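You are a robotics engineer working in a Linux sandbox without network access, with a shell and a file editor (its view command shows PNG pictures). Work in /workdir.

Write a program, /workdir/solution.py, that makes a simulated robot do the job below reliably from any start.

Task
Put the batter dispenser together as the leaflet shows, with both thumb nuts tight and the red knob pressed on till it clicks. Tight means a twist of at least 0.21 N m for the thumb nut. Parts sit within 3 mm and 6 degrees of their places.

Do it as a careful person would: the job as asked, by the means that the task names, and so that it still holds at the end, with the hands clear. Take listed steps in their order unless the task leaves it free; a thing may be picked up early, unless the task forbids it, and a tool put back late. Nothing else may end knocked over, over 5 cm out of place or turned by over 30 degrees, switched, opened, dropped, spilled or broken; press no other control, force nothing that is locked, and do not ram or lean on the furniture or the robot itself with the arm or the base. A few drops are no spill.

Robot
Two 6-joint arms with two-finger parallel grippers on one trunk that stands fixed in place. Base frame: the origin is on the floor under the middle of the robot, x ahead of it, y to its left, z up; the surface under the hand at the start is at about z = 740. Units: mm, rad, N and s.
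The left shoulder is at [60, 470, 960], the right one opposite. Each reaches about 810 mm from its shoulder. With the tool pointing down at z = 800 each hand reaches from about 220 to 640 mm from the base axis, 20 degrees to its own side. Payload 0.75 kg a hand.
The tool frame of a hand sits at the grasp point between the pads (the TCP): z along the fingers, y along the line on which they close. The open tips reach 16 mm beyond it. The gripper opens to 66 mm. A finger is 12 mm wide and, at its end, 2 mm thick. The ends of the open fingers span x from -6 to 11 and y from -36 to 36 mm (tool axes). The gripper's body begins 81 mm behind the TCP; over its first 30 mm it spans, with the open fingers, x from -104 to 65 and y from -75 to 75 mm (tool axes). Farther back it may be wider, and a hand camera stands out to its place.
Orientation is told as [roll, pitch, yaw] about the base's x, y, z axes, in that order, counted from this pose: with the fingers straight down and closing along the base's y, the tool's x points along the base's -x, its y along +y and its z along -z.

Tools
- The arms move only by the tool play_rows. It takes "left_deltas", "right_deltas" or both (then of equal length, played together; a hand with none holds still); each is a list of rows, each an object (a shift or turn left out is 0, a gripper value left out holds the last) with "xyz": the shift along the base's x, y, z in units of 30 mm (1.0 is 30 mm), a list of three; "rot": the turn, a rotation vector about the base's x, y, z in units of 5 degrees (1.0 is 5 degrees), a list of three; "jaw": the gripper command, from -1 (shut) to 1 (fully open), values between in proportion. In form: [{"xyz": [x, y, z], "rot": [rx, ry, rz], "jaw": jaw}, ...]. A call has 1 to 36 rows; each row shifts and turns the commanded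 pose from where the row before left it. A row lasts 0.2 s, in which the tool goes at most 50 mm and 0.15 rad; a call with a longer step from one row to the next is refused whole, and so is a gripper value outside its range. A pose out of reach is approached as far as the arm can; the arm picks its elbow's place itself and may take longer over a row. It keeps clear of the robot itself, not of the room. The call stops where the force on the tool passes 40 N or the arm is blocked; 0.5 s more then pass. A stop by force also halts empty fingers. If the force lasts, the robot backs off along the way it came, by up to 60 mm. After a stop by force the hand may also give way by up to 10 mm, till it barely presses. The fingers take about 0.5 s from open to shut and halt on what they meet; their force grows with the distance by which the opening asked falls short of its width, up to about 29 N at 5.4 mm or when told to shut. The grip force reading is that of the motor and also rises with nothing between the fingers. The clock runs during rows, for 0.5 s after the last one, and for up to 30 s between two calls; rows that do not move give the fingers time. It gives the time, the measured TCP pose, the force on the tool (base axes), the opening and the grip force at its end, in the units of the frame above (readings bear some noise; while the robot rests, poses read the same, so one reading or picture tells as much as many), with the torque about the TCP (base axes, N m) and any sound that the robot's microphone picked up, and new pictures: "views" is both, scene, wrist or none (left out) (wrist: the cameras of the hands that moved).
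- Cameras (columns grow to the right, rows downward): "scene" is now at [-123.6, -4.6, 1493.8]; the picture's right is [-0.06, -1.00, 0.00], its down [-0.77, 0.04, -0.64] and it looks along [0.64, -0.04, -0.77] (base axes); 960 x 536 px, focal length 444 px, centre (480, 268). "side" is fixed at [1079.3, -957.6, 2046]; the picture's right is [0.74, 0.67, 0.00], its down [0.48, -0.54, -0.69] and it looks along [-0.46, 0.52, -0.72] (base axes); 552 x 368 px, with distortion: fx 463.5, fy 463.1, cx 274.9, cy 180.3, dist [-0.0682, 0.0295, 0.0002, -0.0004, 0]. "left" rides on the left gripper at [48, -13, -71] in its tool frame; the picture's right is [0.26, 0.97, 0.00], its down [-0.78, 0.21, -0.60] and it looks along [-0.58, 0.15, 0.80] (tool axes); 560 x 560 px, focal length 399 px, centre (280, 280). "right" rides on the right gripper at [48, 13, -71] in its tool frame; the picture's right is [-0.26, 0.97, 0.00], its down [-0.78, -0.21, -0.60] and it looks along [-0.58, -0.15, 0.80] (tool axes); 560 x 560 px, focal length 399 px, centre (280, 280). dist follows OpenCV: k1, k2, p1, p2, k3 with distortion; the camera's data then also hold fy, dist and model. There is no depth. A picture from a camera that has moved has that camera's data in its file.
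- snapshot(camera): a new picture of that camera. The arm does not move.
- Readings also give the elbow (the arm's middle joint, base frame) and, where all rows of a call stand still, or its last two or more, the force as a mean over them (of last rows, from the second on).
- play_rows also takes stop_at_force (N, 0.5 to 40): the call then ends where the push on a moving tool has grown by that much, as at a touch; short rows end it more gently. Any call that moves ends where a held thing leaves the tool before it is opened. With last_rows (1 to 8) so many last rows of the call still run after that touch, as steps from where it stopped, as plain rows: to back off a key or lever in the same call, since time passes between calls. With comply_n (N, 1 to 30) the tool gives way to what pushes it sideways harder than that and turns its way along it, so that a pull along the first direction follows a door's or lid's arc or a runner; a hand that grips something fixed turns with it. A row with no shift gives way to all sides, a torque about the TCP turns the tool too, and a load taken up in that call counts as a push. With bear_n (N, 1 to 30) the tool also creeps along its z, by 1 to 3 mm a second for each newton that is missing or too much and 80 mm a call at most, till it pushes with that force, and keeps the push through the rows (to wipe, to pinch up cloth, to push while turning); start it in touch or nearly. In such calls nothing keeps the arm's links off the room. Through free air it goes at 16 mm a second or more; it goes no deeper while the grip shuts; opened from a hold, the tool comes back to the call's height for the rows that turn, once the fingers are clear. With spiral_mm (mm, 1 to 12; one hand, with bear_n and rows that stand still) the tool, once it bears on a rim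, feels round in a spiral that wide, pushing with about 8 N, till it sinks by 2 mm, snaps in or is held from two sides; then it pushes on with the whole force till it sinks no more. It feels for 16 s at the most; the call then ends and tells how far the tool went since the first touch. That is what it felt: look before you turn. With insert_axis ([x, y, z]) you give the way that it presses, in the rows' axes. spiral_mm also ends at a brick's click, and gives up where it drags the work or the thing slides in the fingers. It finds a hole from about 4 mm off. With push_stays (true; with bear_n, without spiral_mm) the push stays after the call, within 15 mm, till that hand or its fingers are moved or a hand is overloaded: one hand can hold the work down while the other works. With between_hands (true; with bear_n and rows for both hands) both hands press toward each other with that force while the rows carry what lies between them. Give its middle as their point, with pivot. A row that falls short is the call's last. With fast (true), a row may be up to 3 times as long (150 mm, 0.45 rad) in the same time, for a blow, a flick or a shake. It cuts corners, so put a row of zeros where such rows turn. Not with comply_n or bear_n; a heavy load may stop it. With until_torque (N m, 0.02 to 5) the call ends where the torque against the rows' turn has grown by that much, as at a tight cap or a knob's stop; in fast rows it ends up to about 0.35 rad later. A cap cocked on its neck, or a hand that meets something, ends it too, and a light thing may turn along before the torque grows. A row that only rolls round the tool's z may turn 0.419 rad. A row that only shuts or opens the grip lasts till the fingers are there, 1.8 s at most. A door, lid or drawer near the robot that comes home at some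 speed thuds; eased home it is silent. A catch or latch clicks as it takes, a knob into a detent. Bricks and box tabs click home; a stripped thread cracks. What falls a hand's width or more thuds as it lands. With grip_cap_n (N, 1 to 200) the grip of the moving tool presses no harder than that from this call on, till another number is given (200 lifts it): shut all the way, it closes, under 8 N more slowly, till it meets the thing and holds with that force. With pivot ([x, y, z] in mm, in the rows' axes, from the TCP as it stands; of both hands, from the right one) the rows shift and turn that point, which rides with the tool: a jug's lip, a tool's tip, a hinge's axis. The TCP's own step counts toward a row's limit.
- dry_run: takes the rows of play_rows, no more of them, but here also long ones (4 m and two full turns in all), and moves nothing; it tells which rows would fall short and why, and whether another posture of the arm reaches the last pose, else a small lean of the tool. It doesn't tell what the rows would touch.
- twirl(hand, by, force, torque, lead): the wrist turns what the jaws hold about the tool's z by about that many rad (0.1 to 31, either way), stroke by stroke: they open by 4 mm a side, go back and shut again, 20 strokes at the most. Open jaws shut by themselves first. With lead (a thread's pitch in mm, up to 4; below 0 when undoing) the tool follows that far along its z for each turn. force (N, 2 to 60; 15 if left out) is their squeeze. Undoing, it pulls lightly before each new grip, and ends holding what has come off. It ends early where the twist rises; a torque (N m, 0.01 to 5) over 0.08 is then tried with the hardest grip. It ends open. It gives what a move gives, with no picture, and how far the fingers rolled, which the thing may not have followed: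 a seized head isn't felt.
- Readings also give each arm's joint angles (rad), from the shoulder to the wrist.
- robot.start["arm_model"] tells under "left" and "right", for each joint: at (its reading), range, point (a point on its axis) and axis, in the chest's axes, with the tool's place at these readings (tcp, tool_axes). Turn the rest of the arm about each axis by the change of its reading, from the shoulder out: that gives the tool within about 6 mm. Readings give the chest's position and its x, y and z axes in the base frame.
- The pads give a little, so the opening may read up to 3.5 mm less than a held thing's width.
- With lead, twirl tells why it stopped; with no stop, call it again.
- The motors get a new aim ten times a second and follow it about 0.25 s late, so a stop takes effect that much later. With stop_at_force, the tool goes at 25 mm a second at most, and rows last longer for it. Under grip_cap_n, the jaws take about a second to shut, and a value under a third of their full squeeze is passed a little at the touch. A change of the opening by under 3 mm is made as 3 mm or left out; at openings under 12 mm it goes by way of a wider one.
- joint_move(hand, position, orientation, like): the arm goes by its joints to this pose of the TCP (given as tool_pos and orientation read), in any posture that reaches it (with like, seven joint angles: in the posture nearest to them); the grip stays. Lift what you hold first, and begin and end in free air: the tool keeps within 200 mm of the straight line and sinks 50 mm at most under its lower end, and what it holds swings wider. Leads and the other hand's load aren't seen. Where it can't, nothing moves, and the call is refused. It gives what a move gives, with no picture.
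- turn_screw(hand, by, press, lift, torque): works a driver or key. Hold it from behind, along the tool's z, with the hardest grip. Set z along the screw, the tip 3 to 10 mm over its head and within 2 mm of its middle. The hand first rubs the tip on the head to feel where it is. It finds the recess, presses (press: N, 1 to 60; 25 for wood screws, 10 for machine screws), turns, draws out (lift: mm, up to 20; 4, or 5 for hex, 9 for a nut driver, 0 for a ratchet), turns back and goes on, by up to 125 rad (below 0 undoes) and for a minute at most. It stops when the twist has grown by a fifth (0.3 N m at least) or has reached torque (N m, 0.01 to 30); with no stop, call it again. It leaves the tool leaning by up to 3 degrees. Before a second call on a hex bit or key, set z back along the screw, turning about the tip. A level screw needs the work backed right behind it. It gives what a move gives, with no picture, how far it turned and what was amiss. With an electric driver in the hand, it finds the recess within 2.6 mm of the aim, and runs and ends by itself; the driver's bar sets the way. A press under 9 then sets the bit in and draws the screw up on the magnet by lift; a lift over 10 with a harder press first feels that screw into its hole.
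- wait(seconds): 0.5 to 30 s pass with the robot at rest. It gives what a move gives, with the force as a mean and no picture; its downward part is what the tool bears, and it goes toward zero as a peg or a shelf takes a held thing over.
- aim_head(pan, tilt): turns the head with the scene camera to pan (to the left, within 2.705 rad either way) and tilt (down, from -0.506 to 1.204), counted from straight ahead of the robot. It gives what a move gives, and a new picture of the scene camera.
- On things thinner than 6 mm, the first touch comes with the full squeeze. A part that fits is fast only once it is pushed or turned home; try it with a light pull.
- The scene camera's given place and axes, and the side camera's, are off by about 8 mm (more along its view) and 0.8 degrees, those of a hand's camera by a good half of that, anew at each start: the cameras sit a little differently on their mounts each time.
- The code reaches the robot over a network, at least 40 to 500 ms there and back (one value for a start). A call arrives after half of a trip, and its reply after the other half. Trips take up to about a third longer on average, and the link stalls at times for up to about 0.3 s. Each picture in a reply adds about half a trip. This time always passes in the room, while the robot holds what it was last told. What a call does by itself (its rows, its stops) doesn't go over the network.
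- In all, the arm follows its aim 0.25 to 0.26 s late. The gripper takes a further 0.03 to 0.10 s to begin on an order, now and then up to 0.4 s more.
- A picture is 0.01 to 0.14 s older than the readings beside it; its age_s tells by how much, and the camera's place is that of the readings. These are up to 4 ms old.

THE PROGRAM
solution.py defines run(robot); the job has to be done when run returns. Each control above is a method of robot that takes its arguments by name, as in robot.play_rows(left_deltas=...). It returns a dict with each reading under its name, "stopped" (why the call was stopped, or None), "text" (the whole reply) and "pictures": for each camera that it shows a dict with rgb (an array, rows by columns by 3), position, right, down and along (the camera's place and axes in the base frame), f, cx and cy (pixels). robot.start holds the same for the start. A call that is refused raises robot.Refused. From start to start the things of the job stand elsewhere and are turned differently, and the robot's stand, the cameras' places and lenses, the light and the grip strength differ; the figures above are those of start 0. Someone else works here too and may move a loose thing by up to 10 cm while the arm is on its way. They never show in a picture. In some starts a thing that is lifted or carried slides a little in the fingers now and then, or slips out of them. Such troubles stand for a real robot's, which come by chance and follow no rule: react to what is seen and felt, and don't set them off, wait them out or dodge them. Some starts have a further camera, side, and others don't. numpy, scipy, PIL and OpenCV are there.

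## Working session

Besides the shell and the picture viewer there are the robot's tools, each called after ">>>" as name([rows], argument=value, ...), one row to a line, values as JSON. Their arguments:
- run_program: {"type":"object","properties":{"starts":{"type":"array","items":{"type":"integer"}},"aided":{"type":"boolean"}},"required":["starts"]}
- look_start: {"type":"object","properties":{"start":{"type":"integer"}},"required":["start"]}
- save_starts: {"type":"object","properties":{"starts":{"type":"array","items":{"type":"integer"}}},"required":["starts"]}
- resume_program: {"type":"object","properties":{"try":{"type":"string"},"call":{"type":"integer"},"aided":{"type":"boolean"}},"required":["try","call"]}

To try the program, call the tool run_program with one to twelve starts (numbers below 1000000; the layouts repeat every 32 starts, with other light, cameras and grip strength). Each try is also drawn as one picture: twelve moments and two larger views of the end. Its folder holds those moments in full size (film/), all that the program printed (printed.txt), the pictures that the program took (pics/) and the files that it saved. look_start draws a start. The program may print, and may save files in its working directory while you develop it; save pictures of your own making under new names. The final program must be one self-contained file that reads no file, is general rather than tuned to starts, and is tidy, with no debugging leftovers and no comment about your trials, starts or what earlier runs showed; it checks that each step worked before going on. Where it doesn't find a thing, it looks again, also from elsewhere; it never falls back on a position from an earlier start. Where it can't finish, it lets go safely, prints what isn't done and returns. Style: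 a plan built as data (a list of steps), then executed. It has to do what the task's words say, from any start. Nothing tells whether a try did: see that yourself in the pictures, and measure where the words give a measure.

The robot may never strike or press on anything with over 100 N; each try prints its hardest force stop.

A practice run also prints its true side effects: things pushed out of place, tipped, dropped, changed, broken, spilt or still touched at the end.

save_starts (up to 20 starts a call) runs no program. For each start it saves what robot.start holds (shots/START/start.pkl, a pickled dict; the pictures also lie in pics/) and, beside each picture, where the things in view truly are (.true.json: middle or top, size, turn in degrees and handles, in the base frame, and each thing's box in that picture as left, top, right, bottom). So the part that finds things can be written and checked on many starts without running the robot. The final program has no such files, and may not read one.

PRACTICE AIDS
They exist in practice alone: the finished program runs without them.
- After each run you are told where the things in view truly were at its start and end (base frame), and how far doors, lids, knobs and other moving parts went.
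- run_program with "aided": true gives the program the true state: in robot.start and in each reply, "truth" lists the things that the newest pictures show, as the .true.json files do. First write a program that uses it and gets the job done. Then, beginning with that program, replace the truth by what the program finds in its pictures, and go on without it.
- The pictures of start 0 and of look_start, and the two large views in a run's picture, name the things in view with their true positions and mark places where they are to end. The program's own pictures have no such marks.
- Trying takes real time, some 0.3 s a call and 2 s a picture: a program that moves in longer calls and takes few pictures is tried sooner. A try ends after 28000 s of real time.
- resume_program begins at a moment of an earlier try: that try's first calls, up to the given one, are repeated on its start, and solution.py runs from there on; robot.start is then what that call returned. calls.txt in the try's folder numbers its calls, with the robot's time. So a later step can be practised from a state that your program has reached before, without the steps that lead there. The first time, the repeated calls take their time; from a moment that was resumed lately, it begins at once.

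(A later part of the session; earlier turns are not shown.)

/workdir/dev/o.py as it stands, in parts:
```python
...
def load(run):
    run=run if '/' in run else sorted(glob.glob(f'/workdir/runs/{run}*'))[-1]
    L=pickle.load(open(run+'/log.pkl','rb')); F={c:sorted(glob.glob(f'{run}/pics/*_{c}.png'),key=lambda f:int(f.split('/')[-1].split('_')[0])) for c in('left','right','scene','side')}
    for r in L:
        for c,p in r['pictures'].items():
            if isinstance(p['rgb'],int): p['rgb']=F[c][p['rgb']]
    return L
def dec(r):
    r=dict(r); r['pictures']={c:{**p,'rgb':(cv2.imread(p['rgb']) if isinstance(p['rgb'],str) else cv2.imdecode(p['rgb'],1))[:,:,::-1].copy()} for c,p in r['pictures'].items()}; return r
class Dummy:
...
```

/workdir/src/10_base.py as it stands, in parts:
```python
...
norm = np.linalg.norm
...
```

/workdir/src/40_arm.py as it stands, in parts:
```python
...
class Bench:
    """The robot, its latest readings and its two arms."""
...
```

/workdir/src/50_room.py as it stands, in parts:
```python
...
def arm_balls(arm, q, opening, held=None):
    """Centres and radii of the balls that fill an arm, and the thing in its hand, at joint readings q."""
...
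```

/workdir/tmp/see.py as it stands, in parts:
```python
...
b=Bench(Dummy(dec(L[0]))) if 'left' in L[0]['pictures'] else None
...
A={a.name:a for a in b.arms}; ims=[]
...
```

```bash
cd /workdir; ls -l --time-style=+%T runs/032*/{solution.py,log.pkl,film.png} | awk '{print $6,$7}'; for s in 1 30; do ls runs/032_start$s/pics/*.png | wc -l; done; awk 'NR%12==0{print $1,$4}' tmp/mem.txt | tr '\n' ' '; for s in 1 0 12 14 30; do echo S$s; grep -B1 "TROUBLE.*did not reach\|sits.*False" runs/032_start$s/notes.txt | grep sits | cut -c1-100; done
```

```text
00:00:00 runs/032_start0/film.png
18:29:19 runs/032_start0/log.pkl
18:05:32 runs/032_start0/solution.py
00:00:00 runs/032_start1/film.png
18:52:14 runs/032_start1/log.pkl
18:05:44 runs/032_start1/solution.py
00:00:00 runs/032_start12/film.png
18:49:32 runs/032_start12/log.pkl
18:05:32 runs/032_start12/solution.py
00:00:00 runs/032_start14/film.png
18:28:50 runs/032_start14/log.pkl
18:05:32 runs/032_start14/solution.py
00:00:00 runs/032_start30/film.png
19:07:03 runs/032_start30/log.pkl
18:05:32 runs/032_start30/solution.py
00:00:00 runs/032_start7/film.png
18:54:49 runs/032_start7/log.pkl
18:05:44 runs/032_start7/solution.py
198
306
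18:07:35 1451 18:10:36 2572 18:13:37 2683 18:16:37 2721 18:19:37 2802 18:22:37 2864 18:25:38 2883 18:28:38 2863 18:31:38 2051 18:34:38 2054 18:37:38 1982 18:40:39 1985 18:43:39 1991 18:46:39 1999 18:49:39 1569 18:52:40 1217 S1
[279] sits spring True [ 1.07  1.45 10.01  2.03 -0.88 -0.29]
[302] sits spring True [-1.53  0.49 10.08 -8.17  5.52  0.44]
S0
[330] sits rod True [ 2.36 -0.34 11.58 -1.4   0.49 -0.09]
[433] sits ring True [  0.08  -0.31  27.5  -10.66   7.23   0.11]
[453] sits ring True [ 0.27 -0.26 30.3   1.03 -3.2   0.26]
[498] sits ring True [-0.69  0.94 30.18  1.33 -2.9  -0.01]
S12
[243] sits funnel True [ 4.04  0.17  0.81  0.06 -2.33 -0.07]
[367] sits ring True [ 2.32  0.9  29.63 -2.05  1.59 -0.05]
S14
[411] sits ring True [ 0.92 -0.34 28.29  7.57  5.73  0.38]
[455] sits ring True [ 1.07  0.59 27.58  5.52  8.23 -0.1 ]
S30
[567] sits ring True [-1.   -1.31 14.12 -9.6   7.62  0.54]
[580] sits ring True [ 0.64  2.53 29.43 -3.56  1.64 -0.2 ]
[619] sits ring True [ 0.39 -1.93 30.07 -5.92  0.93 -0.47]
```

```bash
cd /workdir; python3 - <<'EOF'
exec(open('dev/o.py').read())
L=load('032_start30')
for i,r in enumerate(L):
    if r['control']=='play_rows' and (r['stopped'] or 'out of reach' in r['text']) and 'torque grew' not in r['text']:
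        h='left' if 'left_deltas' in r['kw'] else 'right'
        print(i,h,len(r['kw'][h+'_deltas']),r['text'].split('\n')[0][:230],np.round(L[i-1][h+'_joint angles'],2),np.round(r[h+'_joint angles'],2))
EOF
grep -n "workplace\|TROUBLE\|carry\|relay\|room\|sought" runs/032_start30/notes.txt | cut -c1-120 | head -60
```

```text
233 left 15 time: 695.6 [ 1.09  0.28  0.    1.41 -0.01  0.96  0.06] [ 1.27  0.68  0.    0.96 -0.31  1.19  0.81]
345 right 14 time: 970.5 [ 0.81  0.37  0.    1.65 -0.09  0.9   0.03] [ 0.87  0.39  0.    1.61 -0.08  0.9  -0.06]
346 left 9 time: 971.6 [ 1.36  0.91  0.    0.63 -0.46  1.4   1.15] [ 1.36  0.91  0.    0.63 -0.46  1.4   1.15]
711 left 20 time: 1890.7 [ 1.    0.34  0.    0.77  0.51  1.7  -0.33] [ 1.19  0.59  0.    0.96 -0.33  1.13  0.65]
712 right 11 time: 1891.7 [ 0.79  0.67  0.    1.02 -0.08  1.42  0.09] [ 0.79  0.67  0.    1.02 -0.08  1.42  0.09]
1208 right 15 time: 3355.3 [ 0.46 -0.13  0.    1.88 -0.02  1.14  0.04] [ 0.76  0.48  0.    1.17 -0.1   1.26  0.11]
1:[68] workplace [  0.14 -45.62   0.15] 0.76 0.36
63:[76] sought nut [288.19 283.27 753.36] 3 True
68:[84] sought spring [323.68  91.61 756.45] 3 True
70:[84] room cup 4.92 4.92
71:[84] room post 0.87 0.87
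72:[84] room post 0.43 0.43
73:[84] room funnel 2.71 2.71
74:[84] room rod 0.8 0.8
75:[84] room spring 2.09 2.62
76:[84] room ring 1.61 1.95
77:[84] room bar 0.79 1.19
78:[84] room nut 5.92 6.26
79:[84] room nut 3.44 3.82
80:[84] room knob 1.44 1.62
82:[84] carry cup right 4.92 [-0.52 -0.14 24.93] 30.0
84:[87] TROUBLE the cup is no longer where it was
89:[95] sought cup [402.16 158.79 740.  ] 3 True
94:[102] sought cup [427.4  209.75 761.16] 3 True
95:[102] carry cup left 5.78 [-2.01 -0.54 24.7 ] 40.0
116:[140] carry post right 0.9 [  1.02   0.   123.89] 20.0
130:[175] TROUBLE the robot refused: row 22 steps farther than a row can; nothing moved
131:[177] carry post right 0.8 [  1.02   0.   103.89] 20.0
151:[216] carry post right 0.43 [  4.   0. 103.] 0.0
155:[234] TROUBLE the left arm was stopped on its way
209:[343] TROUBLE the post does not go in
210:[345] TROUBLE the right arm was stopped on its way
259:[434] carry funnel left 2.73 [ 42.63  33.54 104.7 ] 40.0
279:[473] carry rod right 0.65 [  2.21   1.28 116.57] 10.0
298:[505] carry spring right 2.74 [ 0.26  0.99 28.89] 20.0
320:[541] carry ring right 2.01 [ 0.    2.55 20.57] 10.0
334:[568] TROUBLE the ring did not reach its seat
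345:[581] TROUBLE the ring did not reach its seat
348:[592] carry ring right 5.07 [-0.   -0.54 20.93] 30.0
362:[620] TROUBLE the ring did not reach its seat
366:[626] TROUBLE the ring has shifted
369:[637] carry ring right 4.97 [-0.   -0.54 20.93] 30.0
388:[667] carry bar right 1.04 [-16.   0.  17.] 0.0
404:[712] TROUBLE the left arm was stopped on its way
429:[761] carry nut left 6.27 [ 0.    4.93 19.46] 60.0
502:[979] carry nut left 3.79 [-0.92  3.44 20.21] 50.0
581:[1174] carry knob right 1.62 [ 2.46  0.66 20.57] 10.0
591:[1198] TROUBLE the rod is not where it was
593:[1208] TROUBLE the right arm was stopped on its way
596:[1219] carry knob right 2.09 [ 2.55  0.   20.57] 10.0
```

```bash
cd /workdir; python3 - <<'EOF'
exec(open('dev/o.py').read())
L=load('032_start30')
for i in (233,345,346,711,712,1208): r=L[i]; print(i,r['stopped'],[l[:200] for l in r['text'].split('\n') if 'reach' in l])
for i in (173,174,175): print(i,L[i]['control'],np.round(L[i]['right_joint angles'],2),np.round(L[i]['left_joint angles'],2))
EOF
sed -n '116,131p;151,170p' runs/032_start30/notes.txt | cut -c1-130; python3 tmp/see.py 032_start30 228-243:post:110
```

```text
233 None ['left hand out of reach, approached as far as the arm can: row 6 (row 6: the arm would meet the other arm; short by 9.0 mm and 0.052 rad)']
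345 None ['right hand out of reach, approached as far as the arm can: row 2 (row 2: the arm would meet the other arm; short by 12.0 mm and 0.052 rad)']
346 None ['left hand out of reach, approached as far as the arm can: row 1 (row 1: the arm would meet the other arm; short by 15.0 mm and 0.017 rad)']
711 None ['left hand out of reach, approached as far as the arm can: row 12 (row 12: the arm would meet the other arm; short by 18.0 mm and 0.087 rad)']
712 None ['right hand out of reach, approached as far as the arm can: row 1 (row 1: the arm would meet the other arm; short by 29.0 mm and 0.052 rad)']
1208 None ['right hand out of reach, approached as far as the arm can: row 8 (row 8: the arm would meet the other arm; short by 6.0 mm and 0.0 rad)']
173 play_rows [ 0.8   0.73  0.    0.9  -0.12  1.17  0.12] [ 0.63  0.53  0.    1.4   0.44  0.86 -0.89]
174 snapshot [ 0.8   0.73  0.    0.9  -0.12  1.17  0.12] [ 0.63  0.53  0.    1.4   0.44  0.86 -0.89]
175 snapshot [ 0.8   0.73  0.    0.9  -0.12  1.17  0.12] [ 0.63  0.53  0.    1.4   0.44  0.86 -0.89]
[140] carry post right 0.9 [  1.02   0.   123.89] 20.0
[145] refit post 1 [ 0.6  -0.31  0.08 -0.33 -0.04  0.3 ] [0.81 0.14 0.77 0.15 0.6  1.11] 0.74 268
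[148] gripped post 11.0 [-0.84 -0.25 -0.51 -0.06  0.1  -0.18]
[150] refit post 1.7 [ 0.05 -0.12 -0.14 -0.04 -0.4  -0.16] [0.6  0.15 0.95 0.3  1.03 0.73] 0.72 185
[158] refit base 1 [-0.   -0.38 -0.5  -0.    0.    0.02] [0.33 0.26 0.28 0.14 0.13 0.25] 0.67 408
[158] refit post 1.0 [ 0.23 -0.11 -0.28  0.04  0.01  0.23] [0.19 0.08 0.32 0.22 0.2  0.55] 0.67 666
[158]   lined [ 0.34 -0.07 -0.39  0.    0.03  0.11] [-0.02  0.02 -0.64 -0.01  0.07  0.11] [0.46 0.14 0.58 0.25 0.26 0.58]
[163] hover [-0.26 -0.31  2.77 -0.05  0.03 -0.1 ]
[164] peck [-0.18  0.09 -3.99 -0.04  0.1  -0.06] [-0.9 -1.  -0.6]
[165] peck [ 0.26 -0.   -7.84 -0.02 -0.11 -0.08] [ 0.8  0.9 -1.3]
[171] refit base 1 [ 0.64 -0.43 -0.09  0.02 -0.   -0.02] [0.3  0.23 0.28 0.14 0.13 0.23] 0.73 413
[171] refit post 1.7 [ 0.02 -0.1   0.36  0.03  0.19 -0.01] [0.19 0.09 0.34 0.25 0.28 0.62] 0.64 532
[171]   lined [-0.27  0.47 -0.05  0.01  0.01  0.15] [-0.07  0.03  0.05 -0.01  0.05 -0.02] [0.36 0.11 0.53 0.21 0.3  0.51]
[171] sits post True [-0.06  0.12  0.12 -0.11  0.21 -0.23]
[175] TROUBLE the robot refused: row 22 steps farther than a row can; nothing moved
[177] carry post right 0.8 [  1.02   0.   103.89] 20.0
[216] carry post right 0.43 [  4.   0. 103.] 0.0
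[221] refit post 1 [ 0.38 -0.99 -0.71 -0.34 -0.11  0.41] [0.45 0.14 0.76 0.15 0.44 0.96] 0.75 273
[224] gripped post 11.0 [ 1.03  0.52  1.16  0.03  0.16 -0.03]
[226] refit post 1.7 [-1.45  0.27  0.45  0.69 -0.68  0.16] [0.66 0.2  0.88 0.15 0.37 0.94] 0.75 157
[234] TROUBLE the left arm was stopped on its way
[243] refit base 1 [ 0.58 -1.09 -0.37  0.05 -0.01 -0.17] [0.29 0.27 0.35 0.14 0.14 0.23] 0.71 441
[243] refit post 10 [ 0.28 -0.56 -0.37 -0.13 -0.61  4.6 ] [0.3  0.14 0.49 0.14 0.3  0.98] 0.67 508
[243]   lined [-0.78  1.45 -0.22  0.01 -0.02 -0.45] [-0.13 -0.08 -0.02 -0.22  0.54  0.08] [0.4  0.18 0.54 0.16 0.26 0.68]
[249] refit base 1 [ 0.72 -1.36  0.33  0.03  0.01  0.18] [0.26 0.23 0.3  0.13 0.13 0.2 ] 0.71 511
[249] refit post 1.0 [ 0.09 -0.01 -0.28  0.12 -0.54  0.37] [0.29 0.1  0.42 0.1  0.28 0.7 ] 0.68 515
[249]   lined [-0.44  1.12 -0.05  0.02 -0.01 -0.22] [-0.26 -0.16  0.09 -0.19  0.32  0.21] [0.37 0.18 0.51 0.15 0.24 0.66]
[251] hover [ 0.29  0.32  3.27 -0.01  0.01  0.17]
[252] peck [ 1.92  1.82 -0.25  0.28 -0.32 -0.04] [-3.4 -3.9  0.7]
[259] refit base 1 [-0.07 -0.53  0.38  0.   -0.02 -0.04] [0.25 0.21 0.28 0.13 0.13 0.18] 0.71 511
[259] refit post 1.0 [ 0.6  -0.05 -0.46 -0.08  0.9   0.23] [0.25 0.1  0.4  0.12 0.26 0.73] 0.73 521
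[259]   lined [-0.07  0.37 -0.21  0.02 -0.02 -0.05] [-0.37 -0.15 -0.04 -0.15  0.38  0.21] [0.39 0.15 0.52 0.12 0.26 0.63]
[261] hover [-0.7   0.58  2.72  0.13  0.06  0.07]
[262] peck [ 1.63  1.48 -0.04  0.38 -0.4  -0.14] [-1.1 -1.5  3.8]
[268] refit base 1 [ 0.1  -0.42  0.32 -0.    0.    0.04] [0.25 0.21 0.29 0.13 0.13 0.18] 0.71 506
[268] refit post 1.0 [ 0.64 -0.01  0.01 -0.07  0.64  0.32] [0.26 0.12 0.42 0.12 0.28 0.63] 0.69 526
```

View /workdir/tmp/m.png

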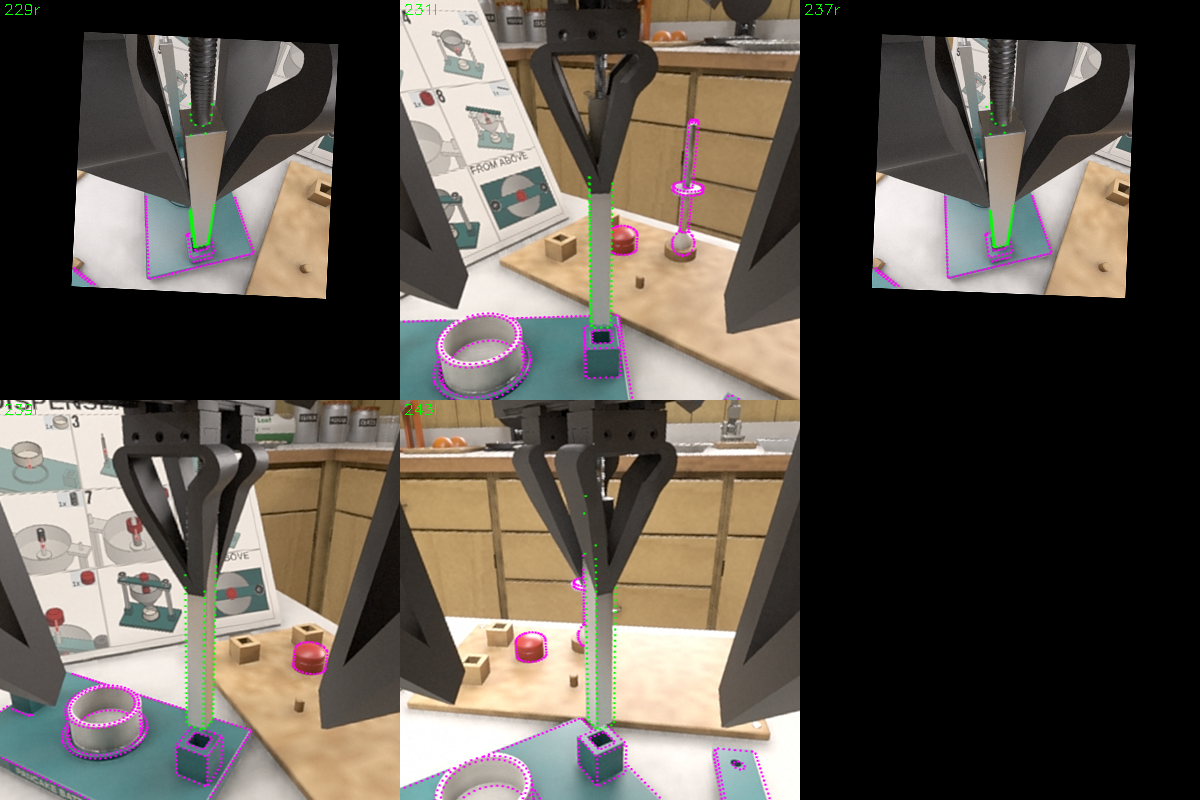

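```bash
cd /workdir; cat > tmp/g1.py <<'EOF'
exec(open('dev/o.py').read())
for run,bad in(('032_start30',(233,345,346,711,712,1208)),('032_start1',()),('032_start12',())):
    L=load(run); b=Bench(Dummy(dec(L[0]))); out=[]
    for i,r in enumerate(L):
        if r['control']!='play_rows': continue
        b.reply=r; A=[arm_balls(a,a.q,a.opening) for a in b.arms]
        d=norm(A[0][0][:,None]-A[1][0],axis=2)-A[0][1][:,None]-A[1][1]; k=np.unravel_index(d.argmin(),d.shape)
        if i in bad: print(i,round(d.min()),k,len(A[0][1]),np.round(A[0][0][k[0]]),np.round(A[1][0][k[1]]))
        else: out.append((round(d.min()),i,int(k[0]),int(k[1])))
    print(sorted(out)[:40:4])
EOF
python3 tmp/g1.py; sed -n '171,258p' runs/032_start30/notes.txt | grep "hover\|peck" | cut -c1-100; python3 tmp/see.py 032_start30 253-259:post:22:0 262-268:post:22:0
```

```text
233 11 (np.int64(44), np.int64(59)) 60 [ 309. -105. 1088.] [ 367. -154. 1107.]
345 -6 (np.int64(44), np.int64(52)) 60 [ 287. -125. 1068.] [ 346. -133. 1092.]
346 -5 (np.int64(44), np.int64(52)) 60 [ 286. -126. 1068.] [ 346. -133. 1092.]
711 8 (np.int64(44), np.int64(59)) 60 [ 340.  -83. 1150.] [ 401. -124. 1130.]
712 8 (np.int64(44), np.int64(59)) 60 [ 340.  -83. 1150.] [ 401. -124. 1130.]
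1208 -15 (np.int64(44), np.int64(50)) 60 [ 406.  -63. 1135.] [ 414. -105. 1108.]
[(-9, 620, 42, 45), (5, 343, 45, 50), (6, 606, 44, 45), (7, 743, 32, 36), (8, 336, 45, 50), (9, 742, 32, 36), (10, 340, 45, 50), (11, 344, 44, 52), (11, 661, 24, 45), (12, 234, 44, 59)]
[(-14, 495, 32, 4), (9, 493, 32, 12), (11, 450, 32, 12), (16, 448, 32, 12), (17, 404, 32, 12), (17, 491, 32, 12), (18, 489, 32, 12), (18, 507, 32, 10), (20, 207, 45, 36), (21, 181, 32, 45)]
[(6, 363, 24, 36), (14, 624, 44, 50), (19, 110, 37, 4), (20, 107, 37, 6), (21, 321, 24, 36), (23, 269, 45, 45), (23, 791, 24, 36), (24, 803, 44, 50), (25, 319, 26, 36), (25, 536, 37, 0)]
[270] hover [-0.59 -0.18  2.74 -0.09  0.14 -0.1 ]
[271] peck [ 2.33  2.79 -0.32  0.4  -0.49 -0.21] [5.6 5.5 6.2]
[281] hover [-0.46 -0.12  2.91  0.05  0.05 -0.1 ]
[282] peck [ 1.69  1.65 -0.    0.39 -0.33 -0.19] [-3.2 -3.1  2.7]
[291] hover [-0.01  0.15  3.    0.1  -0.09  0.05]
[292] peck [ 1.26  1.37  0.59  0.41 -0.44  0.08] [-2.8 -3.1  5.1]
[300] hover [-0.7   0.03  2.41 -0.07  0.03 -0.08]
[301] peck [ 2.39  2.59 -0.39  0.59 -0.59 -0.27] [2.9 3.7 5. ]
[311] hover [ 0.48 -0.16  3.85  0.1  -0.21  0.1 ]
[312] peck [ 2.3   1.28 -0.51  0.44 -0.43 -0.1 ] [-0.4 -1.2  4.2]
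[321] hover [ 0.08 -0.6   2.87 -0.05 -0.01  0.1 ]
[322] peck [ 2.29  2.21 -0.42  0.46 -0.43 -0.22] [-2.4 -3.2  2.8]
[328] hover [ 0.5  -0.43  2.33 -0.1  -0.06 -0.05]
[329] peck [ 1.88  1.04 -0.74  0.39 -0.46 -0.14] [-2.  -2.6  2.4]
[340] hover [-0.76  0.08  2.92  0.01  0.14  0.27]
[341] peck [ 2.16  2.02  0.71  0.56 -0.39 -0.24] [-0.3 -1.1  4.1]
[358] hover [-0.58  0.28  2.41 -0.06  0.12  0.3 ]
[359] peck [ 2.31  2.37 -0.    0.5  -0.49 -0.11] [0.5 1.2 4.5]
[364] hover [-0.08 -0.47  2.51 -0.17  0.14 -0.23]
[365] peck [ 2.01  1.54 -0.14  0.42 -0.35 -0.2 ] [2.3 2.  4.3]
[373] hover [ 0.   -0.9   2.57 -0.2   0.1   0.18]
[374] peck [ 2.88  1.66  0.38  0.32 -0.39 -0.14] [3.  1.8 6.2]
[384] hover [-0.15 -0.77  3.26 -0.07  0.1  -0.24]
[385] peck [ 2.96  2.26  0.44  0.57 -0.62  0.2 ] [-2.5 -3.9  4.2]
[394] hover [-0.69 -0.16  3.34 -0.04  0.04  0.28]
[395] peck [ 3.08  1.78 -0.5   0.44 -0.52 -0.49] [-0.2  0.   5. ]
[404] hover [ 0.75  0.72  3.33  0.18 -0.15  0.09]
[405] peck [ 1.09  2.83 -0.65  0.55 -0.3  -0.33] [-2.4 -3.2  0.9]
[417] hover [-0.01  0.22  2.61 -0.01  0.06 -0.  ]
[418] peck [ 0.09  0.74 -4.23  0.24 -0.12 -0.07] [ 0.6  0.6 -1.7]
[419] peck [-0.52 -0.12 -8.32  0.17 -0.1  -0.13] [-3.9 -4.2 -2.6]
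```

View /workdir/tmp/m.png

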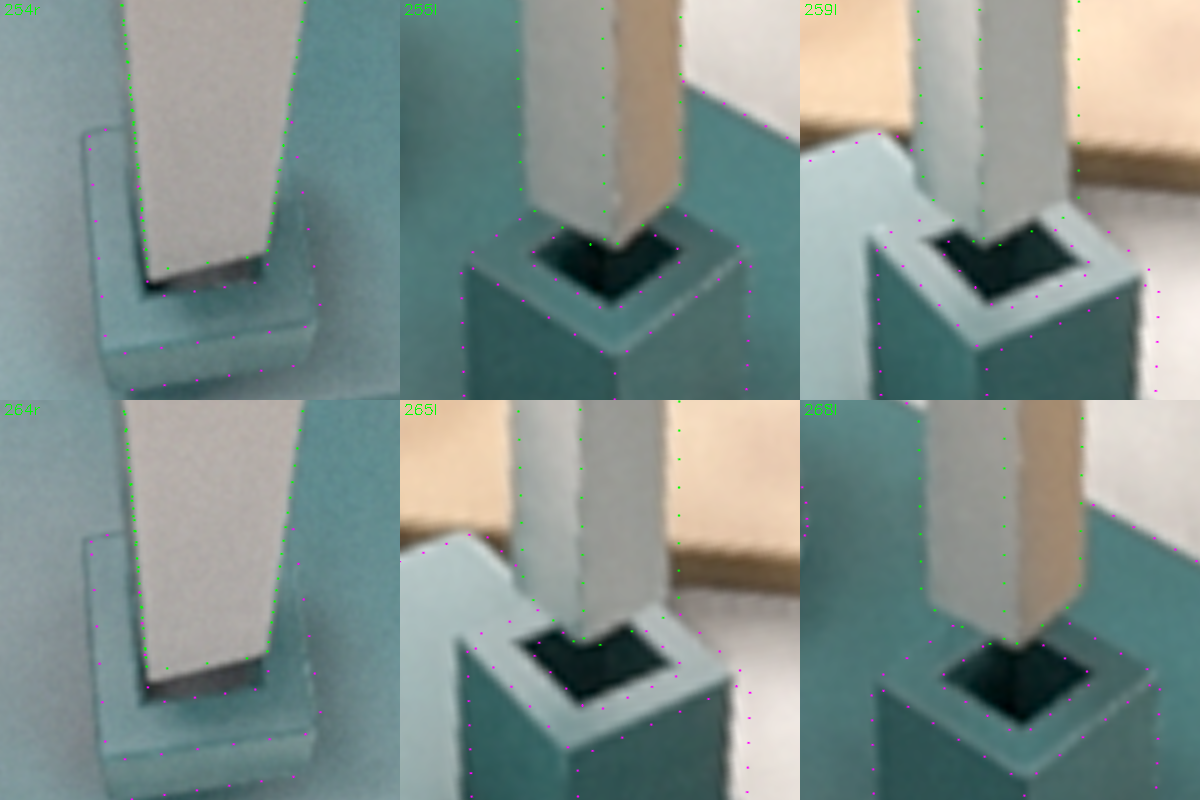

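```bash
cd /workdir; cat > tmp/pk.py <<'EOF'
import glob,sys,re
for d in sorted(glob.glob(f'/workdir/runs/{sys.argv[1]}*')):
    out=[];n=0;t0=0;calls=[]
    for l in open(d+'/notes.txt'):
        w=l.split()
        if w[1]=='hover': n+=1
        if w[1]=='DONE':
            k=int(w[0][1:-1]); m=re.search('cup|post|funnel|valve|spring|ring|bar|tighten|nut|press|knob|find|move',l).group(0); out.append(f'{m} {n or ""}/{k-t0}'); n=0; t0=k
    print(d.split('_')[-1],' '.join(out))
EOF
python3 tmp/pk.py 032; cat tmp/st_a.txt tmp/st_b.txt
```

```text
start0 find /125 move /19 cup 1/32 post 1/42 post 1/44 funnel 1/41 valve 2/52 spring 1/51 ring 4/120
start1 find /68 move /0 cup 1/31 post 1/41 post 1/34 funnel 1/43 valve 1/38 spring 3/89 ring 1/32 bar 3/67 nut 1/36 tighten /124 nut 1/36 tighten /124 knob 1/29 press /10
start12 find /68 move /20 cup 1/35 post 1/40 post 1/40 funnel 2/72 valve 1/31 spring 1/37 ring 2/41 bar 2/47 nut 1/42 tighten /126 nut 2/53 tighten /124 knob 1/28 press /13
start14 find /74 move /42 cup 1/25 post 1/51 post 1/41 funnel 1/35 valve 1/55 spring 3/59 ring 3/121
start30 find /84 move /0 cup 1/56 post 2/76 post 17/218 funnel 1/39 valve 1/32 spring 1/36 ring 4/126 bar 4/94 nut 5/61 tighten /157 nut 7/80 tighten /115 knob 2/71 press /8
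start7 find /68 move /0 cup 1/24 post 1/43 post 1/43 funnel 1/45 valve 1/33 spring 1/35 ring 1/31 bar 2/50 nut 1/37 tighten /115 nut 2/48
0 | 51s | views(funnel,1,0) | spring:r10 | bar:linf | !!lay the bar over the rod and the studs: the bar cannot be reached
1 | 89s | views(funnel,1,0) | views(rod,2,27) | views(bar,1,0)
16 | 55s | views(funnel,1,0) | bar:l7 | views(bar,1,0) | nut:r9
17 | 65s | post:linf | RELAY post 3 t0 | views(post,2,0) | views(funnel,1,0) | views(rod,2,27) | views(bar,1,0) | stroke6
```

```bash
cd /workdir; grep -v maybe runs/032_start0/notes.txt | awk '/found spring|sought|workplace/ || (/spring/ && !/lined/)' | cut -c1-140 | head -40; grep -h "workplace" runs/032*/notes.txt; grep -v maybe runs/032_start14/notes.txt | awk '/room ring/{f=1} /room bar/{f=0} f' | cut -c1-130 | head -20
```

```text
[68] workplace [ 1.74 -4.19 -0.83] 0.74 0.39
[68] found spring 0.58 [304.47 -66.02 747.98  90.11  88.58]
[75] sought spring [304.47 -66.02 747.98] 3 False
[81] sought spring [304.47 -66.02 740.  ] 3 False
[87] found spring 0.56 [387.59  24.34 765.    63.43  79.9 ]
[87] sought spring [310. -90. 740.] 3 True
[96] sought spring [387.59  24.34 765.  ] 3 False
[102] found spring 0.52 [308.74 -61.12 746.22 103.06  95.94]
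[102] sought spring [310.  90. 740.] 3 True
[110] sought spring [308.74 -61.12 746.22] 3 False
[118] found spring 0.64 [ 264.89 -343.67  746.62  138.09   91.87]
[118] sought spring [ 310. -270.  740.] 3 True
[125] found spring 0.55 [ 271.14 -337.26  747.43  -41.09   89.57]
[125] sought spring [ 264.89 -343.67  746.62] 3 True
[125] room spring 8.33 inf
[125] relay spring 11.97 right [ 372.  -168.   747.5    0.     0. ] 16
[127] refit spring 3 [-2.11 -2.43 -7.66 -0.1   0.12  1.99] [0.14 0.25 0.93 6.11 7.47 0.83] 0.6 265
[133] gripped spring 13.5 [ 2.66  2.98  6.24  0.41 -0.26  0.83]
[135] refit spring 1.7 [-0.04  0.08 -0.45 -0.17 -0.62 -0.02] [0.54 0.24 0.59 0.94 2.31 0.89] 0.5 126
[138] refit spring 9 [-1.29 -0.38  7.02  1.38 -7.1  -0.59] [0.36 0.44 0.55 1.89 1.19 1.61] 0.53 163
[144] refit spring 1 [-0.35 -1.21 -1.65  2.65 -0.45 -0.  ] [0.62 0.45 0.25 0.84 1.07 3.18] 0.58 268
[355] carry spring right 4.35 [-0.43  0.25  3.41] 165.0
[359] refit spring 3 [-14.01  -0.35  -3.16  -0.26   3.24   0.17] [0.12 1.1  1.57 1.31 0.86 9.52] 0.59 251
[363] gripped spring 0.0 [ 0.21 -0.77 -0.65 -0.05  0.07  0.  ]
[365] TROUBLE the fingers missed the spring
[372] found spring 0.77 [ 357.48 -155.22  761.86    0.      0.62]
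[372] sought spring [ 357.4  -169.67  740.  ] 3 True
[378] found spring 0.72 [ 357.18 -155.27  761.51    0.      1.34]
[378] sought spring [ 357.48 -155.22  761.86] 3 True
[378] carry spring right 2.1 [ 1.02  0.   28.89] 20.0
[381] refit spring 1 [ 1.41  0.09  0.82 -1.47 -2.33 -0.03] [0.56 0.11 0.67 0.47 0.67 3.18] 0.77 348
[384] gripped spring 14.1 [-0.14 -0.75 -0.91 -0.07  0.24 -0.15]
[386] refit spring 1.7 [-0.57  0.   -1.02  0.45 -1.74 -0.15] [0.29 0.11 0.52 0.54 0.6  1.12] 0.77 192
[391] refit spring 1.0 [ 0.8   0.06 -1.01  0.01 -0.35 -0.01] [0.11 0.1  0.16 0.46 0.44 0.87] 0.6 435
[401] refit spring 1.7 [ 0.49 -0.04  0.01  0.29 -0.1  -0.1 ] [0.11 0.1  0.21 0.5  0.42 1.13] 0.59 341
[401] sits spring True [-0.32 -1.01  5.37 -0.19 -0.45  0.14]
[406] refit spring 1.7 [-2.69 -1.98 -1.6  -0.48 -0.79 -0.  ] [0.11 0.13 0.19 0.55 0.52 5.41] 0.73 511
[406] sits spring True [-0.3  -0.63 -1.66 -0.78 -0.65 -0.  ]
[406] DONE put the spring on the rod
[68] workplace [ 1.74 -4.19 -0.83] 0.74 0.39
[68] workplace [9.84 3.19 0.85] 0.7 0.35
[68] workplace [42.09  0.68  0.27] 0.75 0.38
[67] workplace [43.43 97.5  -1.93] 0.75 0.49
[68] workplace [  0.14 -45.62   0.15] 0.76 0.36
[68] workplace [-53.6  101.89  -0.92] 0.73 0.29
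[96] room ring 3.51 inf
[96] relay ring 9.07 right [ 349.94 -124.    739.7     0.      0.  ] 11
[99] refit ring 1 [ 0.77  0.09  0.35  0.22 -0.57  0.29] [0.33 0.22 0.49 0.65 1.52 2.86] 0.88 244
[104] gripped ring 25.2 [-1.04 -0.79 -2.95 -0.09  0.2  -0.02]
[106] refit ring 10 [-0.6  -1.3   0.48  0.08 -0.38 -0.05] [0.2  0.18 0.41 1.92 0.54 2.24] 0.81 147
[106] TROUBLE the ring cannot be set down
[106] room cup 3.0 3.0
[106] room post inf inf
[106] room post 1.04 1.04
[106] room funnel 0.53 0.53
[106] room rod 4.77 5.53
[106] room spring 1.33 1.88
[110] refit ring 1 [ 0.15 -0.2  -0.43 -0.08  0.41  0.12] [0.19 0.16 0.38 0.75 0.6  0.8 ] 0.79 151
[116] refit ring 1 [ 0.04 -0.07 -0.26  0.71 -0.14  0.  ] [0.14 0.67 0.47 0.7  0.79 3.18] 0.87 245
[116] room ring 4.2 4.64
```

```bash
cd /workdir; wc -l src/*.py dev/*.py; cat mk.sh; cat tmp/ed.py; cat tmp/st_a.txt tmp/st_b.txt | cut -c1-220
```

```text
   163 src/10_base.py
   139 src/20_shape.py
    70 src/25_parts.py
   134 src/30_view.py
   196 src/32_fit.py
    56 src/35_calib.py
   174 src/40_arm.py
    90 src/50_room.py
   108 src/55_kinds.py
   126 src/60_cell.py
   161 src/65_eyes.py
   147 src/70_skills.py
   291 src/80_build.py
    56 src/90_plan.py
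    58 dev/arm0.py
    79 dev/arm1.py
    37 dev/basic.py
    17 dev/e1.py
    12 dev/e10.py
    13 dev/e11.py
    15 dev/e12.py
    17 dev/e13.py
    68 dev/e2.py
    20 dev/e20.py
    19 dev/e21.py
    22 dev/e22.py
    11 dev/e23.py
    21 dev/e24.py
    13 dev/e25.py
    22 dev/e26.py
    28 dev/e27.py
     2 dev/e28.py
    30 dev/e3.py
    14 dev/e30.py
    12 dev/e4.py
    12 dev/e5.py
    17 dev/e6.py
    16 dev/e7.py
    19 dev/e8.py
    21 dev/e9.py
    75 dev/geo.py
    31 dev/kin.py
    46 dev/o.py
    80 dev/off.py
    69 dev/stub.py
    39 dev/tail.py
    76 dev/tail_old.py
   120 dev/vis.py
    40 dev/x0.py
  3102 total
cat src/*.py dev/tail.py $1 > solution.py
def sub(f,a,b):
    f=f if '/' in f else __import__('glob').glob(f'/workdir/src/{f}*')[0]
    s=open(f).read(); assert s.count(a)==1,(f,a,s.count(a)); open(f,'w').write(s.replace(a,b))
def between(f,a,b,new):
    f=f if '/' in f else __import__('glob').glob(f'/workdir/src/{f}*')[0]
    s=open(f).read(); i=s.index(a); j=s.index(b,i) if b else len(s); open(f,'w').write(s[:i]+new+s[j:])
0 | 51s | views(funnel,1,0) | spring:r10 | bar:linf | !!lay the bar over the rod and the studs: the bar cannot be reached
1 | 89s | views(funnel,1,0) | views(rod,2,27) | views(bar,1,0)
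2 | 51s | cup:l5 | views(post,2,0) | views(funnel,1,0) | views(rod,2,0) | spring:r9 | limit(travel) | close(travel,-7) | views(bar,1,0) | stroke5
3 | 55s | post:r11 | views(post,2,27) | limit(travel) | views(funnel,1,0) | close(travel,-6) | views(bar,1,0)
16 | 55s | views(funnel,1,0) | bar:l7 | views(bar,1,0) | nut:r9
17 | 65s | post:linf | RELAY post 3 t0 | views(post,2,0) | views(funnel,1,0) | views(rod,2,27) | views(bar,1,0) | stroke6
18 | 52s | views(funnel,1,0) | views(rod,2,27) | close(travel,-13) | bar:linf | !!lay the bar over the rod and the studs: the bar cannot be reached
19 | 59s | views(cup,1,0) | views(funnel,1,0) | limit(travel) | bar:linf | !!lay the bar over the rod and the studs: the bar cannot be reached
```

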